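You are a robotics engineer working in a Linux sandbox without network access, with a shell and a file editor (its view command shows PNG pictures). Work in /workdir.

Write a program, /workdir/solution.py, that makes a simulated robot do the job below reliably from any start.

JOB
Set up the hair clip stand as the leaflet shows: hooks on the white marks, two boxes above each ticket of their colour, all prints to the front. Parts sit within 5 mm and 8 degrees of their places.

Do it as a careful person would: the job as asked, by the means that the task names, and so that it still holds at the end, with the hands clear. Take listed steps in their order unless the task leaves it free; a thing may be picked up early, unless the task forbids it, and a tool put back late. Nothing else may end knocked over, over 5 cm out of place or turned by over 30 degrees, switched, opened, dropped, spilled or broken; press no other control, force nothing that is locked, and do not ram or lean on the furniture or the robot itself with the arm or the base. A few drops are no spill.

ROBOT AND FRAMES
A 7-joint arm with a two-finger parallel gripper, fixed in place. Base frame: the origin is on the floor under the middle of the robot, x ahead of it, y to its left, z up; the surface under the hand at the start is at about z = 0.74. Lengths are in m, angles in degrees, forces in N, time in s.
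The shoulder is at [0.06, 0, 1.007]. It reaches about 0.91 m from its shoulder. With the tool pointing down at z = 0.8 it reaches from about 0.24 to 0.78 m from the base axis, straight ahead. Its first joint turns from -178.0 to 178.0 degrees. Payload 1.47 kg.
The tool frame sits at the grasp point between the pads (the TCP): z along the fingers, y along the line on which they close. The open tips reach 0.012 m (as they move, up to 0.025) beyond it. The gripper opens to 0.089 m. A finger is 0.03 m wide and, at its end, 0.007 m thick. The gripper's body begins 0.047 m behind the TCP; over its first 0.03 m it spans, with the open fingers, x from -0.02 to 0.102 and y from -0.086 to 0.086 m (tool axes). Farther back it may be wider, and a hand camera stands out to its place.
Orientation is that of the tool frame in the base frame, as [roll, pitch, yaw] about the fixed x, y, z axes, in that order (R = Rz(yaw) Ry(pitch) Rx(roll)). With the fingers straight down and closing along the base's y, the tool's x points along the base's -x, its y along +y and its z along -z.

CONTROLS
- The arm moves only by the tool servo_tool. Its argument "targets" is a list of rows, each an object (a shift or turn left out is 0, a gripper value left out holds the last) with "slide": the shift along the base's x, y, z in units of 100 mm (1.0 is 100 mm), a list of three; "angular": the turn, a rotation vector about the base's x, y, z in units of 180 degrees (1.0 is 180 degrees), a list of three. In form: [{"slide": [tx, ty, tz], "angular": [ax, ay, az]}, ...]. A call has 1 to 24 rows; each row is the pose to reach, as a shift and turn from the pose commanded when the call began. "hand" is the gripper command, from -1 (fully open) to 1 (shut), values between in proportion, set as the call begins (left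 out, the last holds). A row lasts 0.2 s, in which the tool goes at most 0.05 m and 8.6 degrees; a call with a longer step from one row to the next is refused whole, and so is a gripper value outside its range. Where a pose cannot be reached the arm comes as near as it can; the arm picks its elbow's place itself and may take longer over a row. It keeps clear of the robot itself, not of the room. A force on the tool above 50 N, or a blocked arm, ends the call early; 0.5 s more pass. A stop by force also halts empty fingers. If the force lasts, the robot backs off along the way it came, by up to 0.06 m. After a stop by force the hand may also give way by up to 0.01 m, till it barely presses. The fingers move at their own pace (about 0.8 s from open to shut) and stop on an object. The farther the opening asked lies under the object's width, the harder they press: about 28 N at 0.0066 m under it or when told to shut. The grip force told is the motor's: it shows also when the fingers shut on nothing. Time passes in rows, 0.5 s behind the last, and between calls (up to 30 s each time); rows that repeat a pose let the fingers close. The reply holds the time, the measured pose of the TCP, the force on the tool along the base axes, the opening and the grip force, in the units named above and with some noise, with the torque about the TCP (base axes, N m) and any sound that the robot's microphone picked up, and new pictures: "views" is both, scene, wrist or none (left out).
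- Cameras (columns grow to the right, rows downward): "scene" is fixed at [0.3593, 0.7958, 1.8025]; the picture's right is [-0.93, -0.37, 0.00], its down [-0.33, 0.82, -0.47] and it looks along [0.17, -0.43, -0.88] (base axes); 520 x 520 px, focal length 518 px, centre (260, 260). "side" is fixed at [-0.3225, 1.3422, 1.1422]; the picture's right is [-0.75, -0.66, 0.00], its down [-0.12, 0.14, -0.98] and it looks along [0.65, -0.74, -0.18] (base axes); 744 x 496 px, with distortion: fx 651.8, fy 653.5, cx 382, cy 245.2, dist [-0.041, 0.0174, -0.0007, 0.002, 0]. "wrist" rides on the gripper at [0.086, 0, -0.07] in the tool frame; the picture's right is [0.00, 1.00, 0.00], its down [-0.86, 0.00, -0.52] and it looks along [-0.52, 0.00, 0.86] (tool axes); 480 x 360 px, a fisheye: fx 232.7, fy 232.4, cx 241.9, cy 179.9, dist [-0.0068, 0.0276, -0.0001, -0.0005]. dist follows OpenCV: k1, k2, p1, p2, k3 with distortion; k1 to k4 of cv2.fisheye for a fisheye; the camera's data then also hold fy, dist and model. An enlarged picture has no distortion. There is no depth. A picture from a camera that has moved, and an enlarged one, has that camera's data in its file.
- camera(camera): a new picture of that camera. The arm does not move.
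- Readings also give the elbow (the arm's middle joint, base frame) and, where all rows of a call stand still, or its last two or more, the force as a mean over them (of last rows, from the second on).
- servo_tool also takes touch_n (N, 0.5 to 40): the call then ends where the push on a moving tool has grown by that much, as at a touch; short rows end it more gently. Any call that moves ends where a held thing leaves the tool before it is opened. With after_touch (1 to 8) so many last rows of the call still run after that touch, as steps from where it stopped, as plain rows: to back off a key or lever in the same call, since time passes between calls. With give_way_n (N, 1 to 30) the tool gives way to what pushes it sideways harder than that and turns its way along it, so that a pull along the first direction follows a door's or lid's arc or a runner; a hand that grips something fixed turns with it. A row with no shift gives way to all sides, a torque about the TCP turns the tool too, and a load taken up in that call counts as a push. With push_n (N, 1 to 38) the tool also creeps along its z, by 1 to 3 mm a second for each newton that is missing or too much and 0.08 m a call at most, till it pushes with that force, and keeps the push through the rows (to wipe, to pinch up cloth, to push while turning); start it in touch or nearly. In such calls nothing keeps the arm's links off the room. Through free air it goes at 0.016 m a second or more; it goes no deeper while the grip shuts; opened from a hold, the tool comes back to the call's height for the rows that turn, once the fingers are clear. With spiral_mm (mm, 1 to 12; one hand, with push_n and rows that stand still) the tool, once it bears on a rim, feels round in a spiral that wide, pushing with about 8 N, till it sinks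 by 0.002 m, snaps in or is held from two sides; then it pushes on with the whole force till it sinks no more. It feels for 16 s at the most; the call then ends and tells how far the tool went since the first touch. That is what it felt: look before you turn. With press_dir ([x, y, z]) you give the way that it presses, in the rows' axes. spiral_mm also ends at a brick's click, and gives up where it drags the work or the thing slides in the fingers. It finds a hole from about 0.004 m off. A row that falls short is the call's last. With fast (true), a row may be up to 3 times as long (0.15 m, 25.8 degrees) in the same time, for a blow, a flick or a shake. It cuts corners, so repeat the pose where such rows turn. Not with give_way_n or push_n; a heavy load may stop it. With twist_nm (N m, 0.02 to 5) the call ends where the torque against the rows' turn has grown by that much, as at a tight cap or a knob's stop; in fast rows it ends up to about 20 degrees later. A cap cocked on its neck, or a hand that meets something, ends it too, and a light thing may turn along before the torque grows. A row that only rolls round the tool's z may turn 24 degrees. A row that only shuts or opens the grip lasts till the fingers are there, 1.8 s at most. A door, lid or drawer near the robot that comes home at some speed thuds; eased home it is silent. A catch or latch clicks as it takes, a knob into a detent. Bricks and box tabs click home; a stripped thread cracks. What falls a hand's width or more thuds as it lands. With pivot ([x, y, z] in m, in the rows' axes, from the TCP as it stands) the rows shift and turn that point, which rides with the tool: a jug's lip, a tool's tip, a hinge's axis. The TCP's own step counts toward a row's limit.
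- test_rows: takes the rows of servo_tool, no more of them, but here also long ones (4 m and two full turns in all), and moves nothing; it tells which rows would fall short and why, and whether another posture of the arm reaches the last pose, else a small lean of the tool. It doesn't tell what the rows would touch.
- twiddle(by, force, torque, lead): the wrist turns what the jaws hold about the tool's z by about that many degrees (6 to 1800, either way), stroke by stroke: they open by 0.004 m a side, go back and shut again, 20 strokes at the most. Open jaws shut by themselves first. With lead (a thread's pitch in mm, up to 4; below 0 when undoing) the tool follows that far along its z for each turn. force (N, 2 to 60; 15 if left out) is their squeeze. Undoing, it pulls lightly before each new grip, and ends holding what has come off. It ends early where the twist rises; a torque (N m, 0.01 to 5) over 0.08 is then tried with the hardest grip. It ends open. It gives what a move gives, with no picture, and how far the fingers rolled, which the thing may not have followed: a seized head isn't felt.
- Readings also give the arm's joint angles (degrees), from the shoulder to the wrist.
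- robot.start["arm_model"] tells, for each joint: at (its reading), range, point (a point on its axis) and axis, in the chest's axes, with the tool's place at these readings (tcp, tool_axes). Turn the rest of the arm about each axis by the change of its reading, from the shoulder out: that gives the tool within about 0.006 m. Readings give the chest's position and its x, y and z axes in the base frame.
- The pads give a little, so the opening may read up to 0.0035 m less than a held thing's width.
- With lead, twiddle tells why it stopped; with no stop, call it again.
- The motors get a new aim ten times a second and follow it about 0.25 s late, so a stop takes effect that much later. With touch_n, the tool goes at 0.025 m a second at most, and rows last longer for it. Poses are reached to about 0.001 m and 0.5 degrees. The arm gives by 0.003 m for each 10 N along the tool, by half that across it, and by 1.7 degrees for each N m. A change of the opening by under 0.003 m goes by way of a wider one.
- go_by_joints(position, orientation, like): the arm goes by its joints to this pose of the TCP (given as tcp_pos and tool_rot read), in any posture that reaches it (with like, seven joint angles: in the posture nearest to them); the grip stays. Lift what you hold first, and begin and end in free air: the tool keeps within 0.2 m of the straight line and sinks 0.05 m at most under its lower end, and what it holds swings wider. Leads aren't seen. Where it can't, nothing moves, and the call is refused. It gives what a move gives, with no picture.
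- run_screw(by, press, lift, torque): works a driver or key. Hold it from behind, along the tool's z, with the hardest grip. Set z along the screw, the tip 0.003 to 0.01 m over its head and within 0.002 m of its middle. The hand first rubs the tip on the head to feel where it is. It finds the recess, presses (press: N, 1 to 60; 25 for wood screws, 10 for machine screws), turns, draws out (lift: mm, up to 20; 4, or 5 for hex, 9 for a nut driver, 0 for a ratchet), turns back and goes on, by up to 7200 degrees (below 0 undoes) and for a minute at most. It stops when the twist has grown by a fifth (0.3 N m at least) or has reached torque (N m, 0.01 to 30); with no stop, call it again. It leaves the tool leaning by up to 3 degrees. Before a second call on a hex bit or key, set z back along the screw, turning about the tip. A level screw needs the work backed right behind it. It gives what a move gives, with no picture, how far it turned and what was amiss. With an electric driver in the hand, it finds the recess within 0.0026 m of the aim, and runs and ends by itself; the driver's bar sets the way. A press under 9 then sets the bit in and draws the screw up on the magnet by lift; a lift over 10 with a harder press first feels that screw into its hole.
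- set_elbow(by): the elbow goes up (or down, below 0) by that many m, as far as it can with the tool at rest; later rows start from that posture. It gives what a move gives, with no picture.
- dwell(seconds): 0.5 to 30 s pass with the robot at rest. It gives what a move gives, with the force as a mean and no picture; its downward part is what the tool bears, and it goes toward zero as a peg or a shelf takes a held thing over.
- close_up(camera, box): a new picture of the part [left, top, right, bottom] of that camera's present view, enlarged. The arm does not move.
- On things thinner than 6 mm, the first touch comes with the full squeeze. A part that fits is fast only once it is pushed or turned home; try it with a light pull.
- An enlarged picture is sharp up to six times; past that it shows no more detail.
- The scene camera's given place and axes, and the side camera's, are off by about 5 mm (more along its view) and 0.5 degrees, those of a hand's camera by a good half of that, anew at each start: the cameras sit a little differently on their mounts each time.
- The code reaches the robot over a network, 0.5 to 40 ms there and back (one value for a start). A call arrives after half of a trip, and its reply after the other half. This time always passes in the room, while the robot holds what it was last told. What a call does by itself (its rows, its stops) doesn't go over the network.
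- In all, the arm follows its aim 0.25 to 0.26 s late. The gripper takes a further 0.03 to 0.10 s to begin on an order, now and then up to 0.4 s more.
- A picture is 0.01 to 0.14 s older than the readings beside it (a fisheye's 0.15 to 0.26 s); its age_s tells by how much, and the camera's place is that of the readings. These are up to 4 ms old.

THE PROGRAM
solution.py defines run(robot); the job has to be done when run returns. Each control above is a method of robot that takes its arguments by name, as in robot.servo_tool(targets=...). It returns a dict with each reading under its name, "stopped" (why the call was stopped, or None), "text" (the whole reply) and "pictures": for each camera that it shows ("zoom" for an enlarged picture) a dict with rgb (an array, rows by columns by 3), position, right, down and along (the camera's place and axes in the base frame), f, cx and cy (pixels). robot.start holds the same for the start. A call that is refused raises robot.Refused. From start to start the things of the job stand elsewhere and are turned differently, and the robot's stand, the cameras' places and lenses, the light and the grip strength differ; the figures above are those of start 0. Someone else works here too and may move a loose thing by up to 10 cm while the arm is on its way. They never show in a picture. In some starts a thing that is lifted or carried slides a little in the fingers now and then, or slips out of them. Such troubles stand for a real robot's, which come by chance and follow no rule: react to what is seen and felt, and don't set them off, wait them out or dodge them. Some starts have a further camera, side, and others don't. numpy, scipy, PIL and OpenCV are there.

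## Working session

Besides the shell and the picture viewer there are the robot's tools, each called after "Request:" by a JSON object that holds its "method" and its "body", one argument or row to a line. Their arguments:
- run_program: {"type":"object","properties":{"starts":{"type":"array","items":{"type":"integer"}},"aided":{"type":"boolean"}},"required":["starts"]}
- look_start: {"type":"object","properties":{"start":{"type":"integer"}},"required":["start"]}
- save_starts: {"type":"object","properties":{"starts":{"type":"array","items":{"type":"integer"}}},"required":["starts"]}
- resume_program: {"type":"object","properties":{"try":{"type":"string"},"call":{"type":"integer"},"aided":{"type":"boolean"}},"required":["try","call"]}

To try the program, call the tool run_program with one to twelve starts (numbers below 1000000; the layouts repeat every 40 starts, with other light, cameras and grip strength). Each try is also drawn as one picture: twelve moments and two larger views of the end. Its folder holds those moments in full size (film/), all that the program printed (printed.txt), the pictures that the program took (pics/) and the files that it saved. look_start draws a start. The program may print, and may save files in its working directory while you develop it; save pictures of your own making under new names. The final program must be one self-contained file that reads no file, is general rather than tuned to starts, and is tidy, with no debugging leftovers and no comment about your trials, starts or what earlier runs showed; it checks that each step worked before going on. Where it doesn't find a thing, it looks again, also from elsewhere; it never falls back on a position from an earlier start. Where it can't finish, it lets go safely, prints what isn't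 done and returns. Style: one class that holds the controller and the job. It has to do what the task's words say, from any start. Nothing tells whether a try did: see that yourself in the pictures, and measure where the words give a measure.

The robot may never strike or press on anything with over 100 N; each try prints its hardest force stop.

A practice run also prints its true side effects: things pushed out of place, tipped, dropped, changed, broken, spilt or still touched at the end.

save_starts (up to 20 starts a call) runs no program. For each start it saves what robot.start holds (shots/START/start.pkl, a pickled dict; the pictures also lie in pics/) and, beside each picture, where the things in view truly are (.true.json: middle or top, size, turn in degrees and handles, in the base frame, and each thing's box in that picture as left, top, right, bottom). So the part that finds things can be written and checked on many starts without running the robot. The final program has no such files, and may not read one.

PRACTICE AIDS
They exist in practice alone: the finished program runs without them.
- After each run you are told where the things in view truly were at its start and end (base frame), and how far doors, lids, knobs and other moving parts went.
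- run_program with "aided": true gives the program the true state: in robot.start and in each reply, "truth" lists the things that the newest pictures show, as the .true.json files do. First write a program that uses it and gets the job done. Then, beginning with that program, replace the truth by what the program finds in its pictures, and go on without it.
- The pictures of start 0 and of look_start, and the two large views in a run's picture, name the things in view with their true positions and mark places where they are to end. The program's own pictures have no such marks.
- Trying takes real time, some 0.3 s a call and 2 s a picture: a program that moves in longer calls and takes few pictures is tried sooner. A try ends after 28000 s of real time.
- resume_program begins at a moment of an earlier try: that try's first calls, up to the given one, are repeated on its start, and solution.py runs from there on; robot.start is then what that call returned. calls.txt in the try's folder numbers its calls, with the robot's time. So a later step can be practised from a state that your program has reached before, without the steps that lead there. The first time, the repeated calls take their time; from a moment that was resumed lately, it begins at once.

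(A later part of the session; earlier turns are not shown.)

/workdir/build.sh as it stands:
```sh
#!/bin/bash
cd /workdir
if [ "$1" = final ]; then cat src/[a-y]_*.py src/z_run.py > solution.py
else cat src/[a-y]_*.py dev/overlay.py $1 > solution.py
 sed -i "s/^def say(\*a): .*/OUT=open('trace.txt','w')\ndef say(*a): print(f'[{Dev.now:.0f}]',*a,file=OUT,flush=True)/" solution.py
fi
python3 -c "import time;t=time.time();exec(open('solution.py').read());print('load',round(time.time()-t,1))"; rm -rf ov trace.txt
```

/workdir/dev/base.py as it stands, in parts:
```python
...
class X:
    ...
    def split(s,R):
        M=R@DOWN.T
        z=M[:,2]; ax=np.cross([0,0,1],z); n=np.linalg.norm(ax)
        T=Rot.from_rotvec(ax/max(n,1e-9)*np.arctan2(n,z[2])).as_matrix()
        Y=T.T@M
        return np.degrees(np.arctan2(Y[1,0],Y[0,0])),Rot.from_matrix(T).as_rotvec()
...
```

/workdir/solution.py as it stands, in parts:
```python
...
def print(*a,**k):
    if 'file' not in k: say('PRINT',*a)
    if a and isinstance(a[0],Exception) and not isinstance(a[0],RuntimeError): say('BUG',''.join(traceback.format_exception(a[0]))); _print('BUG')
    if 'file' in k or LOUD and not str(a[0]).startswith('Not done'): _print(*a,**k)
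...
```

```bash
cd /workdir && awk -F'[][]' '$2>=404 && $2<=470' runs/039_start52/trace.txt | grep -v "found" | cut -c1-170 | head -24; echo; awk -F'[][]' '$2>=820 && $2<=871' runs/039_start52/trace.txt | grep "inspect\|ADJ" | cut -c1-200; echo; awk -F'[][]' '$2>=720 && $2<=946' runs/039_start60/trace.txt | grep -v "found no\|fit stand\|STATE\|errs" | cut -c1-190 | head -50; echo;  awk -F'[][]' '$2>=96 && $2<=215' runs/039_start79/trace.txt | grep "inspect\|ADJ\|hover\|PRINT\|slide" | cut -c1-200
```

```text
[406] DROP box stage 0 0.65 at [ 70.  30. 324.]
[406]   TRUTH new hair clip box [0.494, 0.09, 0.962] -122.0 0
[409] PRINT the box slipped out of the fingers
[413]   slide free end-goal [-0.7 -0.7  0.3] F [-0.2  0.8  0.1] T [-0.01 -0.01 -0.02]
[413] STATE 206
[417]   TRUTH new hair clip box [0.504, 0.096, 0.962] -87.0 6
[420] PRINT a move through free air was stopped
[420]   TRUTH new hair clip box [0.443, 0.15, 0.777] -131.0 69
[423]    heard: thud
[429]   inspect v 71 stand 0.75 ba -0.0 0.7 2.8 s76 | ho 1.4 0.5 1.8 s33
[429]    errs [-0.4 -0.2 -0.2] y43 t0 [-0.1 -0.2  0.3] y-137 t2
[429] STATE 215
[443] fallen box/purple [444.6 158.1 796.9] [-123.8   19.9   53.5] s=0.49/406 c=0.74 ERR [  0.2 -19.7  -8.9] y-131 t69 v 75 3
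[464] fallen box/purple [442.7 151.1 776.3] [-68.4  -3.   49.5] s=0.84/1063 c=0.64 ERR [0.6 1.  0.6] y-131 t69 v 75 7
[464]   fit box/pink [ 494.5 -135.4  794.4] [ -0.   -0.  -96.1] s=0.70/494 d [-0.3 -0.3 -0. ] [-0.  -0.   0.1] v [75, 76, 77] ERR [-1.5 -0.6  0.4] y-96 t0
[464]   print box 0.17
[464]   fit box/pink [ 363.1 -121.8  794.4] [ -0.   -0.  -96.3] s=0.72/503 d [-0.6 -0.5 -0. ] [-0.  -0.  -0.4] v [75, 76, 77] ERR [-1.3 -0.   0.4] y-96 t0
[464]   print box 0.67
[464]   fit box/purple [ 319.3 -118.1  794.4] [ -0.    0.  -96.6] s=0.63/290 d [ 0.1 -0.6 -0. ] [-0.   0.  -0.7] v [75, 76, 77] ERR [-0.9  0.2  0.4] y-96 t0
[464]   fit box/orange [ 537.8 -139.5  794.4] [  0.   -0.  -94.8] s=0.70/551 d [-0.5 -0.7 -0. ] [ 0.  -0.   1.3] v [75, 76, 77] ERR [-1.4 -1.3  0.4] y-96 t0
[464]   fit box/orange [ 407.  -126.1  794.4] [ 0.   0.  83.7] s=0.73/596 d [ 0.9  0.4 -0. ] [ 0.   0.  -0.8] v [75, 76, 77] ERR [1.9 0.2 0.4] y-96 t0
[464]   print box -0.82
[464]   print box -1.59
[464] == hover box/purple [442.7 151.1 776.3] [  68.4    3.  -130.5] s=0.84/1063 call 230

[833]   inspect v 140 stand 0.70 ba -0.0 0.7 2.8 s76 | ho 1.4 0.2 3.8 s76 | bo -1.9 0.9 0.7 s30 | bo -2.6 1.0 1.4 s22 | si 0.2 0.2 0.5 s90
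[833] == ADJUST box
[871]   inspect v 148 stand 0.70 ba -0.0 0.7 2.8 s76 | ho 1.2 0.5 3.7 s79 | bo -1.7 0.5 1.0 s34 | bo -1.7 0.0 1.1 s21 | si 0.2 0.2 0.6 s83

[723] DROP sign stage 0 0.41 at [-283.  -57.  272.]
[723]   TRUTH new header sign [0.433, -0.073, 0.774] 103.0 90
[725] PRINT the sign slipped out of the fingers
[729]   slide free end-goal [-0.8 -0.2  0.4] F [-0.1 -0.3  0.4] T [ 0.   -0.05  0.01]
[739] fallen sign [433.3 -72.8 774.4] [-93.5   0.3 -76.5] s=0.91/282 c=1.07 ERR [-0.2 -0.4  0.3] y103 t90 v 129 3
[759] fallen sign [433.2 -72.7 774.2] [ 91.7  -0.3 103.4] s=0.83/662 c=1.21 ERR [0.2 0.2 0.3] y103 t90 v 129 7
[759]   print sign -2.82
[759] == hover sign [433.2 -72.7 774.2] [-88.3  -0.3 103.4] s=0.83/662 call 406
[774]   fit sign [433.6 -72.2 774.2] [-88.3  -0.3 103.1] s=0.55/142 d [ 0.2 -0.  -0.6] [-0.   0.3 -0. ] v [136, 137] ERR [ 0.6 -0.2 -0.8] y103 t90
[774]   fit sign [433.6 -72.3 774.2] [-88.3  -0.3 103.1] s=0.54/142 d [ 0.2 -0.  -0.5] [-0.   0.3 -0. ] v [136, 137] ERR [ 0.6 -0.2 -0.7] y103 t90
[774] PRINT the sign is not where it was
[777]   slide free end-goal [-1.   0.5 -0. ] F [-0.1 -0.4  0.2] T [ 0.   -0.02  0.03]
[790] found sign holder [ 461.  -229.6  749.8] [-0.  -0.   6.9] s=0.78/283 c=1.28 v 138 ERR [ 0.1  0.4 -0.2] y7 t0
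[790] fallen sign [433.1 -72.5 775.1] [-88.8  -0.  103.4] s=0.85/308 c=1.12 ERR [ 0.4 -1.2 -0.2] y103 t90 v 138 3
[809] fallen sign [432.9 -72.9 774.5] [-90.4  -0.1 103.4] s=0.77/730 c=1.12 ERR [ 0.1 -0.5  0.1] y103 t90 v 138 7
[828] found sign holder [ 461.1 -229.4  748.8] [  -0.     0.  -173.1] s=0.89/334 c=1.40 v 145 ERR [-0.2 -0.6 -1.2] y7 t0
[828] fallen sign [433.4 -73.7 774.6] [ 89.5   0.8 -76.6] s=0.89/268 c=0.85 ERR [ 0.7  0.6 -0.2] y103 t90 v 145 3
[846] fallen sign [433.  -73.7 774.4] [-89.3   0.3 -76.4] s=0.73/687 c=1.15 ERR [ 0.6 -0.4 -0.1] y103 t90 v 145 7
[867] fallen sign [433.1 -73.7 774.5] [-89.7   0.4 -76.5] s=0.83/548 c=1.15 ERR [ 0.7 -0.5 -0. ] y103 t90 v 145 7
[867]   print sign 1.44
[867] == hover sign [433.1 -73.7 774.5] [-90.3  -0.4 103.5] s=0.83/548 call 454
[880]   fit sign [432.1 -72.1 774.5] [-90.3  -0.4 104.8] s=0.74/136 d [2.5 0.  0.6] [ 0.  -1.4 -0. ] v [156, 157] ERR [ 1.1 -0.5  0.6] y103 t90
[880] plan cost 25.8 [-87. -10.  67.] [ 0.34  0.48 -0.81] [-62.  14.   0. 144.  71.  67. -54.]
[882]   trim [ 0.  -1.2  0.5] [-0.8  0.1 -1.1]
[884]   slide free end-goal [ 0.   0.1 -1. ] F [-0.3 -0.2  0.3] T [-0.02 -0.01 -0.02]
[885]   trim [-0.1  0.  -1. ] [-0.1 -0.1  0.2]
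[885]   TRUTH new header sign [0.433, -0.075, 0.786] 105.0 79
[886]   grip 10.7 F [1.3, -0.3, 7.7]
[886]   TRUTH new header sign [0.425, -0.073, 0.818] 107.0 59
[888]   TRUTH new header sign [0.425, -0.072, 1.063] 107.0 59
[890]   TRUTH new header sign [0.426, 0.226, 1.156] 87.0 2
[893]   way margin 0.76 stops 3 leads 3
[893]   fit sign [ 425.7  223.9 1149.7] [-0.   0.  86.7] s=0.68/90 d [-0.  0.  0.] [-0.  0. -0.] v [158, 159] ERR [-1.1  0.3 -6.3] y87 t2
[893]   TRUTH new header sign [0.425, 0.226, 1.026] 86.0 3
[895]   fit sign [ 425.4  224.6 1019.7] [ 0.1 -0.2 86.3] s=0.76/80 d [-0.   0.1  0. ] [ 0.   0.  -0.1] v [160, 161] ERR [-1.4 -0.5 -6.3] y86 t3
[895]   TRUTH new header sign [0.426, 0.226, 1.009] 86.0 3
[896]   TRUTH new header sign [0.426, 0.227, 0.981] 87.0 4
[898]   slide free end-goal [ 0.2 -0.2  1.7] F [-0.5  0.5  3.5] T [-0.04 -0.51  0.03]
[910]   inspect v 162 stand 0.68 ba 1.0 0.6 2.4 s40 | ho 0.6 0.1 4.0 s30 | bo -2.0 1.1 0.8 s36 | bo -1.9 0.8 1.2 s22 | si 2.4 9.5 4.1 s29
[910] == ADJUST sign
[910] == hover sign [425.5 226.4 981.2] [ 0.4 -4.1 86.4] s=0.29/255 call 486
[920]   fit sign [426.  230.5 981.2] [ 0.4 -4.1 86.6] s=0.91/148 d [ 4.1 -0.2 -0.3] [0.  0.  0.2] v [168, 169] ERR [ 3.5  0.2 -0. ] y87 t4
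[920] plan cost 0.5 [-0.  0. 54.] [ 0.  0. -1.] [ 29. -12.   0. 114.   4.  76. 122.]
[923]   slide free end-goal [ 1.2  0.3 -0.4] F [ 0.1  1.  -0.2] T [ 0.02  0.01 -0.01]
[924]   trim [-0.2  1.2 -0.4] [-0.3 -0.2 -0.1]
[924]   grip 4.1 F [0.6, 0.6, 0.1]
[928]   fit sign [ 426.   223.9 1149.7] [ 0.  -0.2 86.6] s=0.98/55 d [ 0.   0.1 -0. ] [ 0.  -0.  -0.1] v [170, 171] ERR [-0.1  0.  -0.3] y87 t0
[930]   fit sign [ 425.9  224.4 1019.6] [-0.  -0.2 86.6] s=0.84/55 d [ 0.  0. -0.] [-0.1 -0.  -0. ] v [172, 173] ERR [0.4 0.1 4.6] y87 t0
[933]   stopped: stopped in row 7: the force on the tool changed by [0.6, -0.2, 1.0] at [0.4256, 0.2243, 0.9979] call 504
[933]   slide touch end-goal [0.1 0.1 5.3] F [-0.2 -0.6  1. ] T [ 0.   -0.01 -0.09]

[101] PRINT the bar slipped out of the fingers
[105]   slide free end-goal [-1.4  0.   0.8] F [-0.2  0.2  0.1] T [0.01 0.01 0.02]
[116] == hover bar [382.6 619.8 755.9] [ -19.1    0.2 -163.6] s=0.87/646 call 62
[125]   slide free end-goal [-0.6 -0.4  0.4] F [-0.4  0.7  0.2] T [-0.02  0.    0.03]
[130] PRINT the bar slipped out of the fingers
[134]   slide free end-goal [ 0.4 -1.7 -0.3] F [-0.7 -0.3  0.5] T [-0.02 -0.03 -0.  ]
[143] == hover bar [382.2 622.3 754.4] [-3.5 -0.4 16. ] s=0.88/581 call 80
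[154]   slide free end-goal [-0.7 -0.3  0. ] F [-0.5 -0.9 -0.2] T [ 0.01 -0.01  0.  ]
[159] PRINT the bar slipped out of the fingers
[163]   slide free end-goal [-1.5 -0.8  0.8] F [ 0.5  0.5 -0.1] T [ 0.02  0.03 -0.02]
[173]   inspect v 31 stand 0.83 
[181] == hover bar [382.6 621.8 754. ] [-3.8  0.1 15.5] s=0.89/561 call 107
[193]   slide free end-goal [ 0.3  0.6 -0.3] F [ 0.3 -0.2  0.9] T [-0.01  0.04  0.  ]
[204]   slide free end-goal [ 0.8 -0.7  1.4] F [ 0.8 -2.9  1.7] T [-0.08 -0.17 -0.17]
```

```bash
cd /workdir; cp -r src src_039; ./build.sh final; awk 'length>120{print FILENAME":"FNR": "length}' src/*.py; python3 - <<'E'
import ast,re
s=open('solution.py').read(); t=ast.parse(s)
names=[n.name for n in ast.walk(t) if isinstance(n,ast.FunctionDef)]
for n in t.body:
    if isinstance(n,ast.Assign):
        names+=[x.id for x in ast.walk(n.targets[0]) if isinstance(x,ast.Name)]
print('unused',[n for n in set(names) if len(re.findall(r'\b'+n+r'\b',s))<2])
print('nodoc',[n.name for n in ast.walk(t) if isinstance(n,ast.FunctionDef) and not ast.get_docstring(n) and n.end_lineno-n.lineno>6])
print(len(s.split('\n')),len(s))
E
python3 -m pyflakes solution.py 2>&1 | head; sed -n 25,215p src/a_geometry.py
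```

```text
load 3.3
src/b_shapes.py:93: 123
src/b_shapes.py:124: 127
src/e_find.py:46: 121
src/f_grips.py:120: 130
src/g_job.py:144: 124
src/g_job.py:278: 124
src/g_job.py:624: 121
src/g_job.py:892: 121
unused ['__init__']
nodoc ['__init__', 'run']
2079 113921
python3.13: No module named pyflakes
    pose[:3, 3] = x, y, z
    return pose


def turn(axis, degrees):
    pose = np.eye(4)
    pose[:3, :3] = Rotation.from_euler(axis, degrees, degrees=True).as_matrix()
    return pose


def from_step(step):
    """The pose for a shift (mm) and a rotation vector (radians)."""
    pose = shift(*step[:3])
    pose[:3, :3] = Rotation.from_rotvec(step[3:]).as_matrix()
    return pose


def to_step(pose):
    return np.r_[pose[:3, 3], Rotation.from_matrix(pose[:3, :3]).as_rotvec()]


def invert(pose):
    return np.linalg.inv(pose)


def apply(pose, points):
    return np.asarray(points, float) @ pose[:3, :3].T + pose[:3, 3]


def unit(vectors):
    return vectors / np.maximum(np.linalg.norm(vectors, axis=-1, keepdims=True), 1e-9)


def difference(a, b):
    """How far apart two poses are: (mm, degrees)."""
    step = to_step(invert(a) @ b)
    return np.linalg.norm(step[:3]), np.degrees(np.linalg.norm(step[3:]))


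def yaw_of(pose):
    return np.degrees(np.arctan2(pose[1, 0], pose[0, 0]))


def blend(a, b, share):
    return a @ from_step(share * to_step(invert(a) @ b))


def spread_out(points, spacing):
    """The points in their order, but for those that lie within the spacing of an earlier one."""
    kept = []
    while len(points):
        kept.append(points[0])
        points = points[np.linalg.norm(points - points[0], axis=1) > spacing]
    return kept


def block(x0, x1, y0, y1, z0, z1):
    """A cuboid as its low and its high corner."""
    return np.sort(np.array([[x0, y0, z0], [x1, y1, z1]], float), axis=0)


def solids(pose, blocks):
    """Cuboids set at a pose, as the poses of their middles and their half sizes."""
    blocks = np.asarray(blocks)
    middles = np.tile(np.eye(4), (len(blocks), 1, 1))
    middles[:, :3, 3] = blocks.mean(1)
    return pose[..., None, :, :] @ middles, (blocks[:, 1] - blocks[:, 0]) / 2


def distance_to(points, obstacles):
    """Distances of points (..., 3) to each obstacle (..., obstacles)."""
    poses, halves = obstacles
    local = (points @ np.concatenate(poses[:, :3, :3], axis=1)).reshape(points.shape[:-1] + halves.shape)
    local -= np.einsum('oji,oj->oi', poses[:, :3, :3], poses[:, :3, 3])
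    return np.linalg.norm(np.maximum(np.abs(local) - halves, 0), axis=-1)


def clearance(poses, blocks, obstacles, enough=40.0):
    """For each pose, the least gap between the blocks set there and the obstacles."""
    middles, halves = solids(np.asarray(poses), blocks)
    near = distance_to(middles[..., :3, 3], obstacles) - np.linalg.norm(halves, axis=1)[:, None] < enough
    which, own, other = np.nonzero(near)
    a, b, half_a, half_b = middles[which, own], obstacles[0][other], halves[own], obstacles[1][other]
    rot = a[:, :3, :3].transpose(0, 2, 1) @ b[:, :3, :3]
    off = np.einsum('nji,nj->ni', a[:, :3, :3], b[:, :3, 3] - a[:, :3, 3])
    size = np.abs(rot)
    gap = np.maximum((np.abs(off) - half_a - np.einsum('nij,nj->ni', size, half_b)).max(1),
                     (np.abs(np.einsum('nji,nj->ni', rot, off)) - half_b
                      - np.einsum('nji,nj->ni', size, half_a)).max(1))
    for i, j in itertools.product(range(3), repeat=2):
        i1, i2, j1, j2 = (i + 1) % 3, (i + 2) % 3, (j + 1) % 3, (j + 2) % 3
        length = np.hypot(rot[:, i1, j], rot[:, i2, j])
        apart = (np.abs(off[:, i2] * rot[:, i1, j] - off[:, i1] * rot[:, i2, j])
                 - half_a[:, i1] * size[:, i2, j] - half_a[:, i2] * size[:, i1, j]
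                 - half_b[:, j1] * size[:, i, j2] - half_b[:, j2] * size[:, i, j1])
        gap = np.where(length > 0.05, np.maximum(gap, apart / np.maximum(length, 0.05)), gap)
    least = np.full(len(middles), enough, float)
    np.minimum.at(least, which, gap)
    return least


def hidden(points, eye, blocks):
    """Which points have one of the blocks between them and the eye."""
    ray = eye - points
    ray = np.where(np.abs(ray) < 1e-6, 1e-6, ray)[:, None]
    low = (blocks[:, 0] + 0.2 - points[:, None]) / ray
    high = (blocks[:, 1] - 0.2 - points[:, None]) / ray
    enter, leave = np.minimum(low, high).max(2), np.maximum(low, high).min(2)
    return ((enter < leave) & (leave > 0) & (enter < 1)).any(1)


# ---------------------------------------------------------------- arm

def read_arm(start):
    """The arm's joint axes and tool at the start readings, in the base frame."""
    model, chest, tool = start['arm_model'], np.eye(4), np.eye(4)
    chest[:3, :3], chest[:3, 3] = np.transpose(start['chest axes']), np.multiply(start['chest position'], 1000)
    tool[:3, :3] = Rotation.from_matrix(np.transpose(model['tool_axes'])).as_matrix()
    tool[:3, 3] = np.multiply(model['tcp'], 1000)
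    points = apply(chest, np.multiply(model['point'], 1000))
    return Record(at=np.array(model['at']), limits=np.array(model['range']), points=points, shoulder=points[0],
                  axes=unit(np.array(model['axis']) @ chest[:3, :3].T), tool=chest @ tool)


def forward(arm, joints):
    """Tool poses, joint places and joint axes for rows of joint angles."""
    frame = np.tile(np.eye(4), (len(joints), 1, 1))
    points, axes = [], []
    for point, axis, angle in zip(arm.points, arm.axes, np.radians(joints - arm.at).T[..., None, None]):
        points.append(frame[:, :3, :3] @ point + frame[:, :3, 3])
        axes.append(frame[:, :3, :3] @ axis)
        spin = np.zeros((4, 4))
        spin[:3, :3] = np.cross(np.eye(3), axis)
        spin[:3, 3] = -spin[:3, :3] @ point
        frame = frame @ (np.eye(4) + np.sin(angle) * spin + (1 - np.cos(angle)) * (spin @ spin))
    return frame @ arm.tool, np.stack(points, 1), np.stack(axes, 1)


def inverse(arm, poses, joints):
    """Joint angles for the poses, from a guess whose third joint is kept, and their strain.

    The strain grows near joint limits and the stretched arm, and is infinite out of reach.
    """
    joints, free = np.array(joints, float), [0, 1, 3, 4, 5, 6]
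    for _ in range(25):
        tool, points, axes = forward(arm, joints)
        spin = Rotation.from_matrix(poses[:, :3, :3] @ tool[:, :3, :3].transpose(0, 2, 1)).as_rotvec()
        error = np.hstack([(poses[:, :3, 3] - tool[:, :3, 3]) / 300, spin])
        if np.abs(error).max() < 1e-4:
            break
        rates = np.concatenate([np.cross(axes, tool[:, None, :3, 3] - points) / 300, axes], axis=2)[:, free]
        step = np.linalg.solve(rates @ rates.transpose(0, 2, 1) + 1e-3 * np.eye(6), rates @ error[..., None])[..., 0]
        joints[:, free] += np.degrees(step / np.maximum(1, np.abs(step).max(1, keepdims=True) / 0.5))
        joints[:, 3] = np.maximum(joints[:, 3], 28)
        joints[:, [0, 4, 6]] = (joints[:, [0, 4, 6]] + 180) % 360 - 180
    room = np.minimum(joints - arm.limits[:, 0], arm.limits[:, 1] - joints).min(1)
    strain = (np.maximum(0, 25 - room) / 8 + np.maximum(0, 50 - joints[:, 3]) / 6 + np.abs(joints[:, 2]) / 60
              + np.maximum(0, 25 - joints[:, 5]) / 20 + np.maximum(0, np.abs(joints[:, 4]) - 60) / 30)
    return joints, np.where((np.abs(error).max(1) < 1e-3) & (room > 4), strain, np.inf)


def postures(arm, poses, swings=(0, -40, 40, -80, 80)):
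    """For each pose, the easiest posture among several swings of the elbow, and its strain."""
    poses = np.asarray(poses)
    wrist = poses[:, :3, 3] - 150 * poses[:, :3, 2] - arm.shoulder
    heading = np.degrees(np.arctan2(wrist[:, 1], wrist[:, 0]))
    best, least = np.zeros((len(poses), 7)), np.full(len(poses), np.inf)
    for swing in swings:
        todo = np.nonzero((least > 0.2 + abs(swing) / 60) & (np.linalg.norm(wrist, axis=1) < 760))[0]
        if len(todo):
            guess = np.tile([0.0, 10, swing, 100, 0, 70, 0], (len(todo), 1))
            guess[:, 0] = heading[todo] - 0.7 * swing
            guess[:, 6] = heading[todo] - np.degrees(np.arctan2(-poses[todo, 0, 1], poses[todo, 1, 1])) - 180
            joints, strain = inverse(arm, poses[todo], guess)
            better = strain < least[todo]
            best[todo[better]], least[todo[better]] = joints[better], strain[better]
    return best, least


def arm_clearance(arm, joints, obstacles):
    """The least gap between the obstacles and balls that cover the forearm and wrist, for rows of joint angles."""
    _, points, axes = forward(arm, joints)
    elbow, wrist, flange = points[:, 3], points[:, 5], points[:, 6]
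    balls = [elbow, wrist] + [flange - back * axes[:, 6] for back in (10, 55, 98)]
    balls += [wrist - back * axes[:, 4] - aside * axes[:, 5]
              for back, aside in ((0, 56), (60, 54), (125, 20), (190, 0), (255, 0), (320, 0))]
    return distance_to(np.stack(balls, 1), obstacles).min((1, 2)) - 55
```

```bash
cd /workdir && cat src/c_vision.py src/d_fit.py src/e_find.py src/z_run.py
```

```text
# ---------------------------------------------------------------- pictures

def read_view(picture):
    """A picture with its camera's given pose and lens."""
    given = shift(*np.multiply(picture['position'], 1000))
    axes = np.transpose([picture['right'], picture['down'], picture['along']])
    given[:3, :3] = Rotation.from_matrix(axes).as_matrix()
    return Record(rgb=picture['rgb'], given=given, camera=given,
                  focal=np.array([picture['f'], picture.get('fy', picture['f'])]),
                  centre=np.array([picture['cx'], picture['cy']]) - 0.5,
                  fisheye=picture['dist'] if picture.get('model') == 'fisheye' else None)


def to_pixels(view, local):
    """Pixels of points given in the camera's axes."""
    if view.fisheye is None:
        return local[..., :2] / np.maximum(local[..., 2:], 1e-3) * view.focal + view.centre
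    radius = np.maximum(np.hypot(local[..., :1], local[..., 1:2]), 1e-6)
    angle = np.minimum(np.arctan2(radius, local[..., 2:]), 1.5)
    bent = angle * np.polyval(np.r_[view.fisheye[::-1], 1], angle ** 2)
    return local[..., :2] * bent / radius * view.focal + view.centre


def project(view, points):
    return to_pixels(view, apply(invert(view.camera), points))


def sample(image, pixels):
    """An image's values at a grid of pixels; zero outside it."""
    return cv2.remap(image, pixels.astype(np.float32), None, cv2.INTER_LINEAR)


def large_patches(mask, least_area):
    _, labels, stats, _ = cv2.connectedComponentsWithStats(mask.astype(np.uint8))
    return mask & (stats[labels, cv2.CC_STAT_AREA] > least_area)


def table_pixels(rgb):
    """The large green patches of a picture."""
    red, green, blue = np.log(cv2.GaussianBlur(rgb, (0, 0), 2).astype(np.float32) + 6).transpose(2, 0, 1)
    return large_patches((2 * green - red - blue > 0.2) & (green > red - 0.03), 0.015 * red.size)


# ---------------------------------------------------------------- measuring by edges

def in_picture(view, points):
    """Which points the view shows, unless a part hides them: in the frame and clear of the hand."""
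    pixels, size = project(view, points), np.array(view.rgb.shape[1::-1])
    local, tool = apply(invert(view.camera), points), invert(view.tool)
    hand = hand_blocks(view.opening)[np.r_[0, 5:13]] + np.array([[-2.5], [2.5]])
    return ((pixels > 4).all(1) & (pixels < size - 5).all(1) & (unit(local)[:, 2] > 0.52)
            & ~hidden(apply(tool, points), apply(tool, view.camera[:3, 3]), hand))


def in_sight(view, points, parts):
    """Which points the view shows, with these parts in the way."""
    seen = in_picture(view, points)
    for part in parts:
        back = invert(part.pose)
        seen[seen] = ~hidden(apply(back, points[seen]), apply(back, view.camera[:3, 3]), part.shape.blocks)
    return seen


def outline(view, part):
    """A part's edge points and their directions in the base frame, as the view sees them."""
    points, tangents = apply(part.pose, part.shape.points), part.shape.tangents @ part.pose[:3, :3].T
    return points + unit(np.cross(tangents, points - view.camera[:3, 3])) * part.shape.radii[:, None], tangents


def edges_in_sight(view, part, parts):
    """Which of a part's edge points the view shows; lines on its front or back do not show at a graze."""
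    points = outline(view, part)[0]
    grazed = np.abs(unit(points - view.camera[:3, 3]) @ part.pose[:3, 1]) < 0.25
    return in_sight(view, points, parts) & ~(grazed & part.shape.on_face)


def nearest_edges(view, pixels, normals, reach):
    """Offsets along the normals to the likeliest edges within reach, and their contrasts."""
    if not hasattr(view, 'smooth'):
        view.smooth = cv2.GaussianBlur(np.sqrt(view.rgb.astype(np.float32) + 4), (0, 0), 0.7)
    offsets = np.arange(-np.ceil(reach) - 1, np.ceil(reach) + 1.1, 0.5)
    along = normals[:, ::-1] * [-1, 1]
    profile = sum(sample(view.smooth, (pixels + side * along)[:, None] + offsets[:, None] * normals[:, None])
                  for side in (-1.5, 0, 1.5)) / 3
    slope, offsets = np.linalg.norm(profile[:, 2:] - profile[:, :-2], axis=2), offsets[2:-2]
    before, here, after = slope[:, :-2], slope[:, 1:-1], slope[:, 2:]
    merit = ((here >= before) & (here > after)) * np.sqrt(here) * np.exp(-(offsets / reach) ** 2)
    best = np.arange(len(pixels)), merit.argmax(1)
    bend = np.minimum(before[best] - 2 * here[best] + after[best], -1e-6)
    between = np.clip(0.25 * (before[best] - after[best]) / bend, -0.25, 0.25)
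    return offsets[best[1]] + between, here[best] * (merit[best] > 0)


def match_edges(view, part, seen, reach):
    """Matches the seen edge points to the picture, searching `reach` mm to each side."""
    points, tangents = (array[seen] for array in outline(view, part))
    local = apply(invert(view.camera), points)
    pixels = to_pixels(view, local)
    rates = np.stack([to_pixels(view, local + 0.1 * axis) - pixels for axis in np.eye(3)], 2) / 0.1
    along = np.einsum('nij,nj->ni', rates, tangents @ view.camera[:3, :3])
    normals = unit(along)[:, ::-1] * [-1, 1]
    rates = np.einsum('ni,nij->nj', normals, rates)
    scale = np.linalg.norm(rates, axis=1)
    offsets, contrast = nearest_edges(view, pixels, normals, np.clip(reach * np.median(scale), 2, 25))
    keep = np.linalg.norm(along, axis=1) > 0.25 * scale
    return Record(points=points[keep], local=local[keep], rates=rates[keep], scale=scale[keep],
                  offsets=offsets[keep], contrast=contrast[keep])


def fit_edges(parts, views, slack, others=(), axes=np.eye(3), mount_slack=None, reaches=(5, 4, 3, 2, 1.5, 1, 1)):
    """Moves the parts till their edges lie on the pictures' edges.

    slack tells how far off a part may be along and about the axes (mm, degrees). With
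    mount_slack, the camera's place on the hand is fitted too and its change is returned.
    Each part gets `support`, the share of its visible edges found, and `seen`, their number.
    """
    to_radians = np.r_[1, 1, 1, np.radians([1, 1, 1])]
    spread = np.r_[np.tile(slack * to_radians, len(parts)), (mount_slack or [1e-6] * 6) * to_radians]
    total, mount, seen = np.zeros(len(spread)), np.eye(4), {}
    for number, reach in enumerate(reaches):
        rows, offsets, weights, widths = [], [], [], []
        for (i, part), (j, view) in itertools.product(enumerate(parts), enumerate(views)):
            if number % 3 == 0:
                seen[i, j] = edges_in_sight(view, part, [*parts, *others])
            if seen[i, j].sum() < 3:
                continue
            match = match_edges(view, part, seen[i, j], reach)
            pull, row = match.rates @ view.camera[:3, :3].T, np.zeros((len(match.offsets), len(spread)))
            row[:, 6 * i:6 * i + 6] = np.hstack([pull @ axes, np.cross(match.points - middle_of(part), pull) @ axes])
            row[:, -6:] = -np.hstack([match.rates, np.cross(match.local, match.rates)])
            rows.append(row)
            offsets.append(match.offsets)
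            weights.append(np.clip(match.contrast / 0.4, 0, 1) * (match.contrast > 0.08))
            widths.append(np.maximum(0.6, 0.25 * reach * match.scale))
        if not rows:
            break
        rows, offsets, weights, widths = map(np.concatenate, (rows, offsets, weights, widths))
        step = np.zeros(len(spread))
        for softening in (3, 2, 1, 1):
            weighted = rows.T * (0.3 * weights / (widths ** 2 + ((offsets - rows @ step) / softening) ** 2))
            step = np.linalg.solve(weighted @ rows + np.diag(spread ** -2), weighted @ offsets - total / spread ** 2)
        total += step
        for part, own in zip(parts, step.reshape(-1, 6)):
            middle = middle_of(part)
            part.pose = shift(*middle) @ from_step(np.r_[axes @ own[:3], axes @ own[3:]]) @ shift(*-middle) @ part.pose
        mount = mount @ from_step(step[-6:])
        for view in views:
            view.camera = view.camera @ from_step(step[-6:])
    for part in parts:
        part.support, part.seen = edge_support(part, views, [*parts, *others])
    return mount


def edge_support(part, views, parts):
    """The share of a part's visible edges that the pictures show in place, and their number."""
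    found = []
    for view in views:
        seen = edges_in_sight(view, part, parts)
        if seen.sum() >= 3:
            match = match_edges(view, part, seen, 1)
            found += list((match.contrast > 0.12) & (np.abs(match.offsets) < np.maximum(0.9, 0.5 * match.scale)))
    return (np.mean(found) if found else 0.0), len(found)


# ---------------------------------------------------------------- finding by colours

# Each colour as log(red / green), log(blue / green) and log(brightness), against the table's.
PALETTE = [('table', 0.02, 0.0, -0.1), ('white', 0.17, 0.17, 0.45), ('black', 0.1, 0.17, -1.2),
           ('brown', 0.45, -0.17, -0.35), ('red', 0.66, -0.08, 0.1), ('orange', 0.7, -0.48, 0.0),
           ('purple', 0.45, 0.66, -0.1), ('pink', 0.76, 0.4, 0.1), ('magenta', 1.15, 0.6, -0.2)]
BOX_COLOURS = ('pink', 'purple', 'orange')


def colour_maps(rgb, usual_table):
    """For each colour, how well each pixel matches it (0 to 1), judged against the table nearby."""
    logs = np.log(cv2.GaussianBlur(rgb, (0, 0), 0.7).astype(np.float32) + 4)
    table = table_pixels(rgb)
    typical = np.median(logs[table], axis=0) if table.mean() > 0.03 else np.log(np.float32(usual_table) + 4)
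    weight = cv2.erode(table.astype(np.float32), np.ones((7, 7)))[..., None]
    nearby = cv2.blur(cv2.blur(np.dstack([(logs - typical) * weight, weight]), (71, 71)), (71, 71))
    logs = logs - typical - nearby[..., :3] / (nearby[..., 3:] + 0.05)
    red, blue, light = logs[..., 0] - logs[..., 1], logs[..., 2] - logs[..., 1], logs.mean(2)
    misses = np.array([np.sqrt((red - r) ** 2 + (blue - b) ** 2 + 0.06 * (light - l) ** 2) for _, r, b, l in PALETTE])
    shares = np.exp((misses.min(0) - misses) / 0.04)
    maps = dict(zip([name for name, *_ in PALETTE], shares / shares.sum(0)))
    maps['sign'] = maps['magenta'] + maps['pink'] + maps['red'] + 0.8 * maps['white']
    return maps


def open_pixels(view, covered=(), widest=np.inf):
    """1 where the view shows the room, 0 on the hand, off the lens and on the covered parts' blocks up to a width."""
    rows, columns = np.indices(view.rgb.shape[:2])
    mask = np.ones(rows.shape, np.float32)
    if view.fisheye is not None:
        mask[np.hypot(columns - view.centre[0], rows - view.centre[1]) > 1.04 * view.focal[0]] = 0
    grid = np.array(list(itertools.product(np.linspace(0, 1, 5), repeat=3)))
    bodies = [(view.tool, hand_blocks(view.opening)[np.r_[0, 5:13]])] + [(p.pose, p.shape.blocks) for p in covered]
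    for pose, blocks in bodies:
        for low, high in blocks:
            local = apply(invert(view.camera) @ pose, low - 2 + grid * (high - low + 4))
            if (local[:, 2] > 5).any() and np.median(high - low) < widest:
                pixels = np.clip(to_pixels(view, local[local[:, 2] > 5]), -5000, 5000).astype(np.int32)
                cv2.fillConvexPoly(mask, cv2.convexHull(pixels), 0)
    return mask


def colour_template(shape, rest, colour, gap):
    """Pairs of points just in and just out of a resting part, on a few levels: (point, (colour, within))."""
    random = np.random.default_rng(0)
    pieces = [(own, random.uniform(low, high, (800, 3))) for (low, high), own in zip(shape.blocks, shape.colours) if own]
    pieces += [('white', a + random.uniform(size=(800, 1)) * (b - a)) for a, b, _ in shape.rods]
    pieces = [(colour if own == 'own' else own, apply(rest, points)) for own, points in pieces]
    heights = np.concatenate([points[:, 2] for _, points in pieces])
    top, spacing = heights.max() - 1, max(3, np.ptp(heights) / 8)
    widths = np.array([np.linalg.norm(np.ptp(points[:, :2], axis=0)) for _, points in pieces])
    template, solid = [], shape.body if shape.rods else shape.blocks
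    for (own, points), width in zip(pieces, widths):
        points[:, 2] = np.maximum(top - np.round((top - points[:, 2]) / spacing) * spacing, heights.min() + 3)
        around = points + unit(random.normal(size=points.shape) * [1, 1, 0]) * random.uniform(gap, 3 * gap, (800, 1))
        valid = (inside(apply(invert(rest), points), solid, 1.5).any(1)
                 & ~inside(apply(invert(rest), around), solid, gap).any(1))
        for i in np.nonzero(valid)[0][:round(90 * width / widths.sum())]:
            template += [(points[i], (own, True)), (around[i], (own, False))]
    return template


def colour_evidence(views, grid, keys):
    """For each (colour, within), how well the grid's points fit being in or out of such a thing.

    A point through which any view shows bare table is empty.
    """
    pixels = [project(view, grid) for view in views]
    visible = np.array([sample(view.open, at) for view, at in zip(views, pixels)])

    def shown(colour):
        return visible * np.array([sample(view.colours[colour], at) for view, at in zip(views, pixels)])

    empty, count = shown('table').max(0), np.maximum(visible.sum(0), 1)
    return {(colour, within): shown(colour).sum(0) / count - 0.5 * empty if within
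            else 0.5 * empty - (shown(colour) + 1 - visible).min(0) for colour, within in keys}


def colour_search(views, template, centre, radius, step, yaws, count, allowed):
    """The best few (score, pose) for a template, turned and set at allowed places about the centre."""
    points = np.array([point for point, _ in template])
    half, rim = int(radius / step), int(np.hypot(points[:, 0], points[:, 1]).max() / step) + 2
    size, ticks = 2 * half + 1, np.arange(-half - rim, half + rim + 1) * step
    grid = np.dstack(np.meshgrid(centre[0] + ticks, centre[1] + ticks, [0], indexing='ij'))
    evidence = {z: colour_evidence(views, grid + [0, 0, z], {key for point, key in template if point[2] == z})
                for z in np.unique(points[:, 2])}
    layers = [evidence[point[2]][key] for point, key in template]
    places = grid[rim:-rim, rim:-rim]
    scores = np.tile(np.where(allowed(places + [0, 0, TABLE_Z]), 0, -9).astype(np.float32), (len(yaws), 1, 1))
    for score, yaw in zip(scores, yaws):
        cells = np.round(apply(turn('z', yaw), points)[:, :2] / step).astype(int) + rim
        for (i, j), layer in zip(cells, layers):
            cv2.scaleAdd(layer[i:i + size, j:j + size], 2 / len(layers), score, score)
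    found = []
    for _ in range(count):
        k, i, j = np.unravel_index(scores.argmax(), scores.shape)
        found.append((scores[k, i, j], shift(*places[i, j]) @ turn('z', yaws[k])))
        alike, span = np.abs((yaws - yaws[k] + 180) % 360 - 180) < 30, int(24 / step)
        scores[alike, max(0, i - span):i + span + 1, max(0, j - span):j + span + 1] = -9
    return found


def candidates(views, kind, colour, rest, centre, radius, allowed, count):
    """Likely places of a part that rests in the given way, each with its colour `score`."""
    shape, step = SHAPES[kind], min(radius / 60 + 1, 4 if kind == 'hook' else 8)
    rest = shift(*-apply(rest, shape.middle)[:2], TABLE_Z) @ rest
    coarse, fine = (colour_template(shape, rest, colour, gap) for gap in (max(4, step), 4))
    parts = []
    for score, pose in colour_search(views, coarse, centre, radius, step, np.arange(0, 360, 4), count, allowed):
        if score > 0.1:
            yaws = yaw_of(pose) + np.arange(-8, 8.1, 1)
            (score, pose), = colour_search(views, fine, pose[:2, 3], 14, 2, yaws, 1, allowed)
            parts.append(new_part(kind, pose @ rest, colour, score))
    return parts


def bare_table(views):
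    """Points at which the views show nothing but the table top, and the free radius about each."""
    ticks = np.arange(-1200, 1201, 10.0)
    grid = np.dstack(np.meshgrid(ticks, ticks, [TABLE_Z], indexing='ij'))
    green = colour_evidence(views, grid, [('table', True)])['table', True] > 0.3
    green = large_patches(cv2.erode(green.astype(np.uint8), np.ones((3, 3))) > 0, 100)
    return grid[green], 10 * cv2.distanceTransform(green.astype(np.uint8), cv2.DIST_L2, 5)[green]


def on_table(points, corners, margin):
    """Which points lie over the table, at least the margin in from its edge."""
    inward = unit(np.roll(corners, -1, axis=0) - corners)[:, ::-1] * [-1, 1]
    return (points[..., :2] @ inward.T - (corners * inward).sum(1) > margin).all(-1)


def bodies_of(parts):
    """The parts' collision blocks as obstacles."""
    return tuple(map(np.concatenate, zip(*[solids(part.pose, part.shape.body) for part in parts])))


def colour_support(views, part, parts):
    """The share of a box's visible top and sides that has its colour, or that colour's shades."""
    rim = [(x, y, z) for y in (-5, 5) for x, z in
           [(x, 72.3) for x in range(-24, 25, 6)] + [(x, z) for x in (-28.3, 28.3) for z in range(6, 70, 10)]]
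    points, shares = apply(part.pose, rim), []
    for view in views:
        seen = in_sight(view, points, parts)
        if seen.any():
            coloured = sum(view.colours[colour] for colour in (part.colour, 'brown', 'red'))
            shares += list(sample(coloured, project(view, points[seen])[None])[0])
    return np.mean(shares) if shares else 0.0


def patch(x0, x1, y, z0, z1):
    return np.array(list(itertools.product(np.linspace(x0, x1, 35), [y], np.linspace(z0, z1, 9))))


def face_colours(view, part, points, parts):
    """Points on a part's front or back and their log colours, if the view shows most of them and not at a graze."""
    placed = apply(part.pose, points)
    seen = in_sight(view, placed, parts) & (np.abs(unit(view.camera[:3, 3] - placed) @ part.pose[:3, 1]) > 0.3)
    if seen.mean() > 0.5:
        return Record(x=points[seen, 0], colours=np.log(sample(view.rgb, project(view, placed[seen])[None])[0] + 4.0))


def window_evidence(window, title):
    """Above zero if a patch of a box is paler than its title band and striped like the four printed clips."""
    tint, own = (zone.colours.mean(0) - zone.colours.mean() for zone in (window, title))
    shade = window.colours.min(1)
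    stripes = 2 * abs(np.mean((shade - shade.mean()) * np.exp(2j * np.pi * window.x / CLIP_PITCH)))
    return np.clip(0.68 - tint @ own / (own @ own + 1e-6) + min(stripes, 0.2), -0.4, 0.4)


def print_evidence(views, part, parts):
    """Above zero where the views show a part's print on the front of its model, below where on the back.

    A box has a window under its title on its front only, and the sign is coloured on its front only.
    """
    evidence = 0.0
    for view, side in itertools.product(views, (-1, 1)):
        if part.kind == 'box':
            zones = [face_colours(view, part, patch(-21, 21, 8.3 * side, *z), parts) for z in ((41, 54), (59, 70))]
            evidence -= side * window_evidence(*zones) if all(zones) else 0
        elif part.kind == 'sign':
            face = face_colours(view, part, patch(-120, 120, 2.3 * side, 25, 58), parts)
            evidence -= side * (np.ptp(face.colours, axis=1).mean() - 0.45) if face else 0
    return evidence


def apart(a, b, distance=22):
    """Whether two finds are different parts; hooks may lie across each other."""
    crossed = a.kind == b.kind == 'hook' and abs(a.pose[:3, 1] @ b.pose[:3, 1]) < 0.7
    return crossed or np.linalg.norm(middle_of(a) - middle_of(b)) > distance


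HOLDERS = {'bar': 'bar holder', 'hook': 'hook holder', 'box': 'carton', 'sign': 'sign holder'}
STOCK = {'bar': Counter([None]), 'hook': Counter([None] * 3), 'box': Counter(BOX_COLOURS * 2), 'sign': Counter([None])}

# How parts stand in or beside their holders, and how they can be set down, the best way first;
# a hook that is let go 25 degrees off a face tips onto it.
RESTS = {'bar': [shift(z=13)], 'box': [shift(z=4)], 'sign': [shift(z=4)],
         'hook': [shift(z=z) @ turn('x', tilt) for z, tilt in ((49, 0), (38, 17), (29, 12), (29, -5))]}
SET_DOWN = {'bar': [np.eye(4)], 'box': [np.eye(4)], 'sign': [],
            'hook': [turn('x', 10) @ turn('y', roll) for roll in (0, 25, -25, 90, -90, 115, -115)] + [turn('x', -90)]}
FLOORS = {'carton': 4, 'stand': 10}
SYMMETRIES = dict.fromkeys(HOLDERS, [np.eye(4)]) | {'bar': [np.eye(4)] + [turn(axis, 180) for axis in 'zxy']}

# What close pictures show of a part that is really there: the share of its edges, and that plus its colour score.
SURE = {'bar': (0.67, 1.05), 'hook': (0.63, 1.3), 'box': (0.62, 1.3), 'sign': (0.78, 1.3)}
LEAST_SEEN = 110

# From how far a kind of part is looked for; a long one that has fallen may stand on end.
VIEWING = {'bar': 370, 'hook': 240, 'box': 310, 'sign': 370}

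# Arcs from which the table is surveyed: radius and height.
SWEEPS = ((440, 400), (360, 460), (500, 380), (440, 400))

# How far off a part may be, along and about three axes.
LEVEL = [5, 5, 0.02, 0.005, 0.005, 3]
STANDING = [5, 5, 1.5, 0.2, 0.2, 3]
LOOSE = [4, 4, 4, 6, 6, 4]
TUMBLED = [5, 5, 5, 8, 8, 8]
PLAY = [2, 2, 2, 2, 1, 1]
MOUNTED = {'bar': [2, 0.02, 0.8, 2, 0.2, 0.02], 'hook': [3, 1, 1.5, 3, 0.5, 0.5],
           'box': [1.5, 3, 1.5, 1.5, 1.5, 3], 'sign': [2, 0.5, 0.3, 1, 0.2, 0.2]}
HELD = {'bar': [3, 0.1, 5, 0.1, 3, 0.1], 'hook': [0.3, 0.1, 5, 0.1, 0.2, 0.1], 'box': [0.3, 0.1, 5, 0.1, 0.2, 0.1],
        'sign': [0.02, 0.1, 0.02, 0.1, 0.02, 0.1]}
SLIPPED = dict.fromkeys(HELD, [8, 0.1, 10, 0.1, 10, 0.1]) | {'sign': [0.5, 0.1, 10, 0.1, 10, 0.1]}
DROPS = {'bar': (0, 5, 10), 'hook': (0, 5, 10), 'box': (0, 5, 10, 15, 20, 25), 'sign': (0,)}
WIDE_REACHES = (12, 9, 7, 5, 3, 2, 1.5, 1, 1)




def run(robot):
    HairClipStand(robot).run()
```

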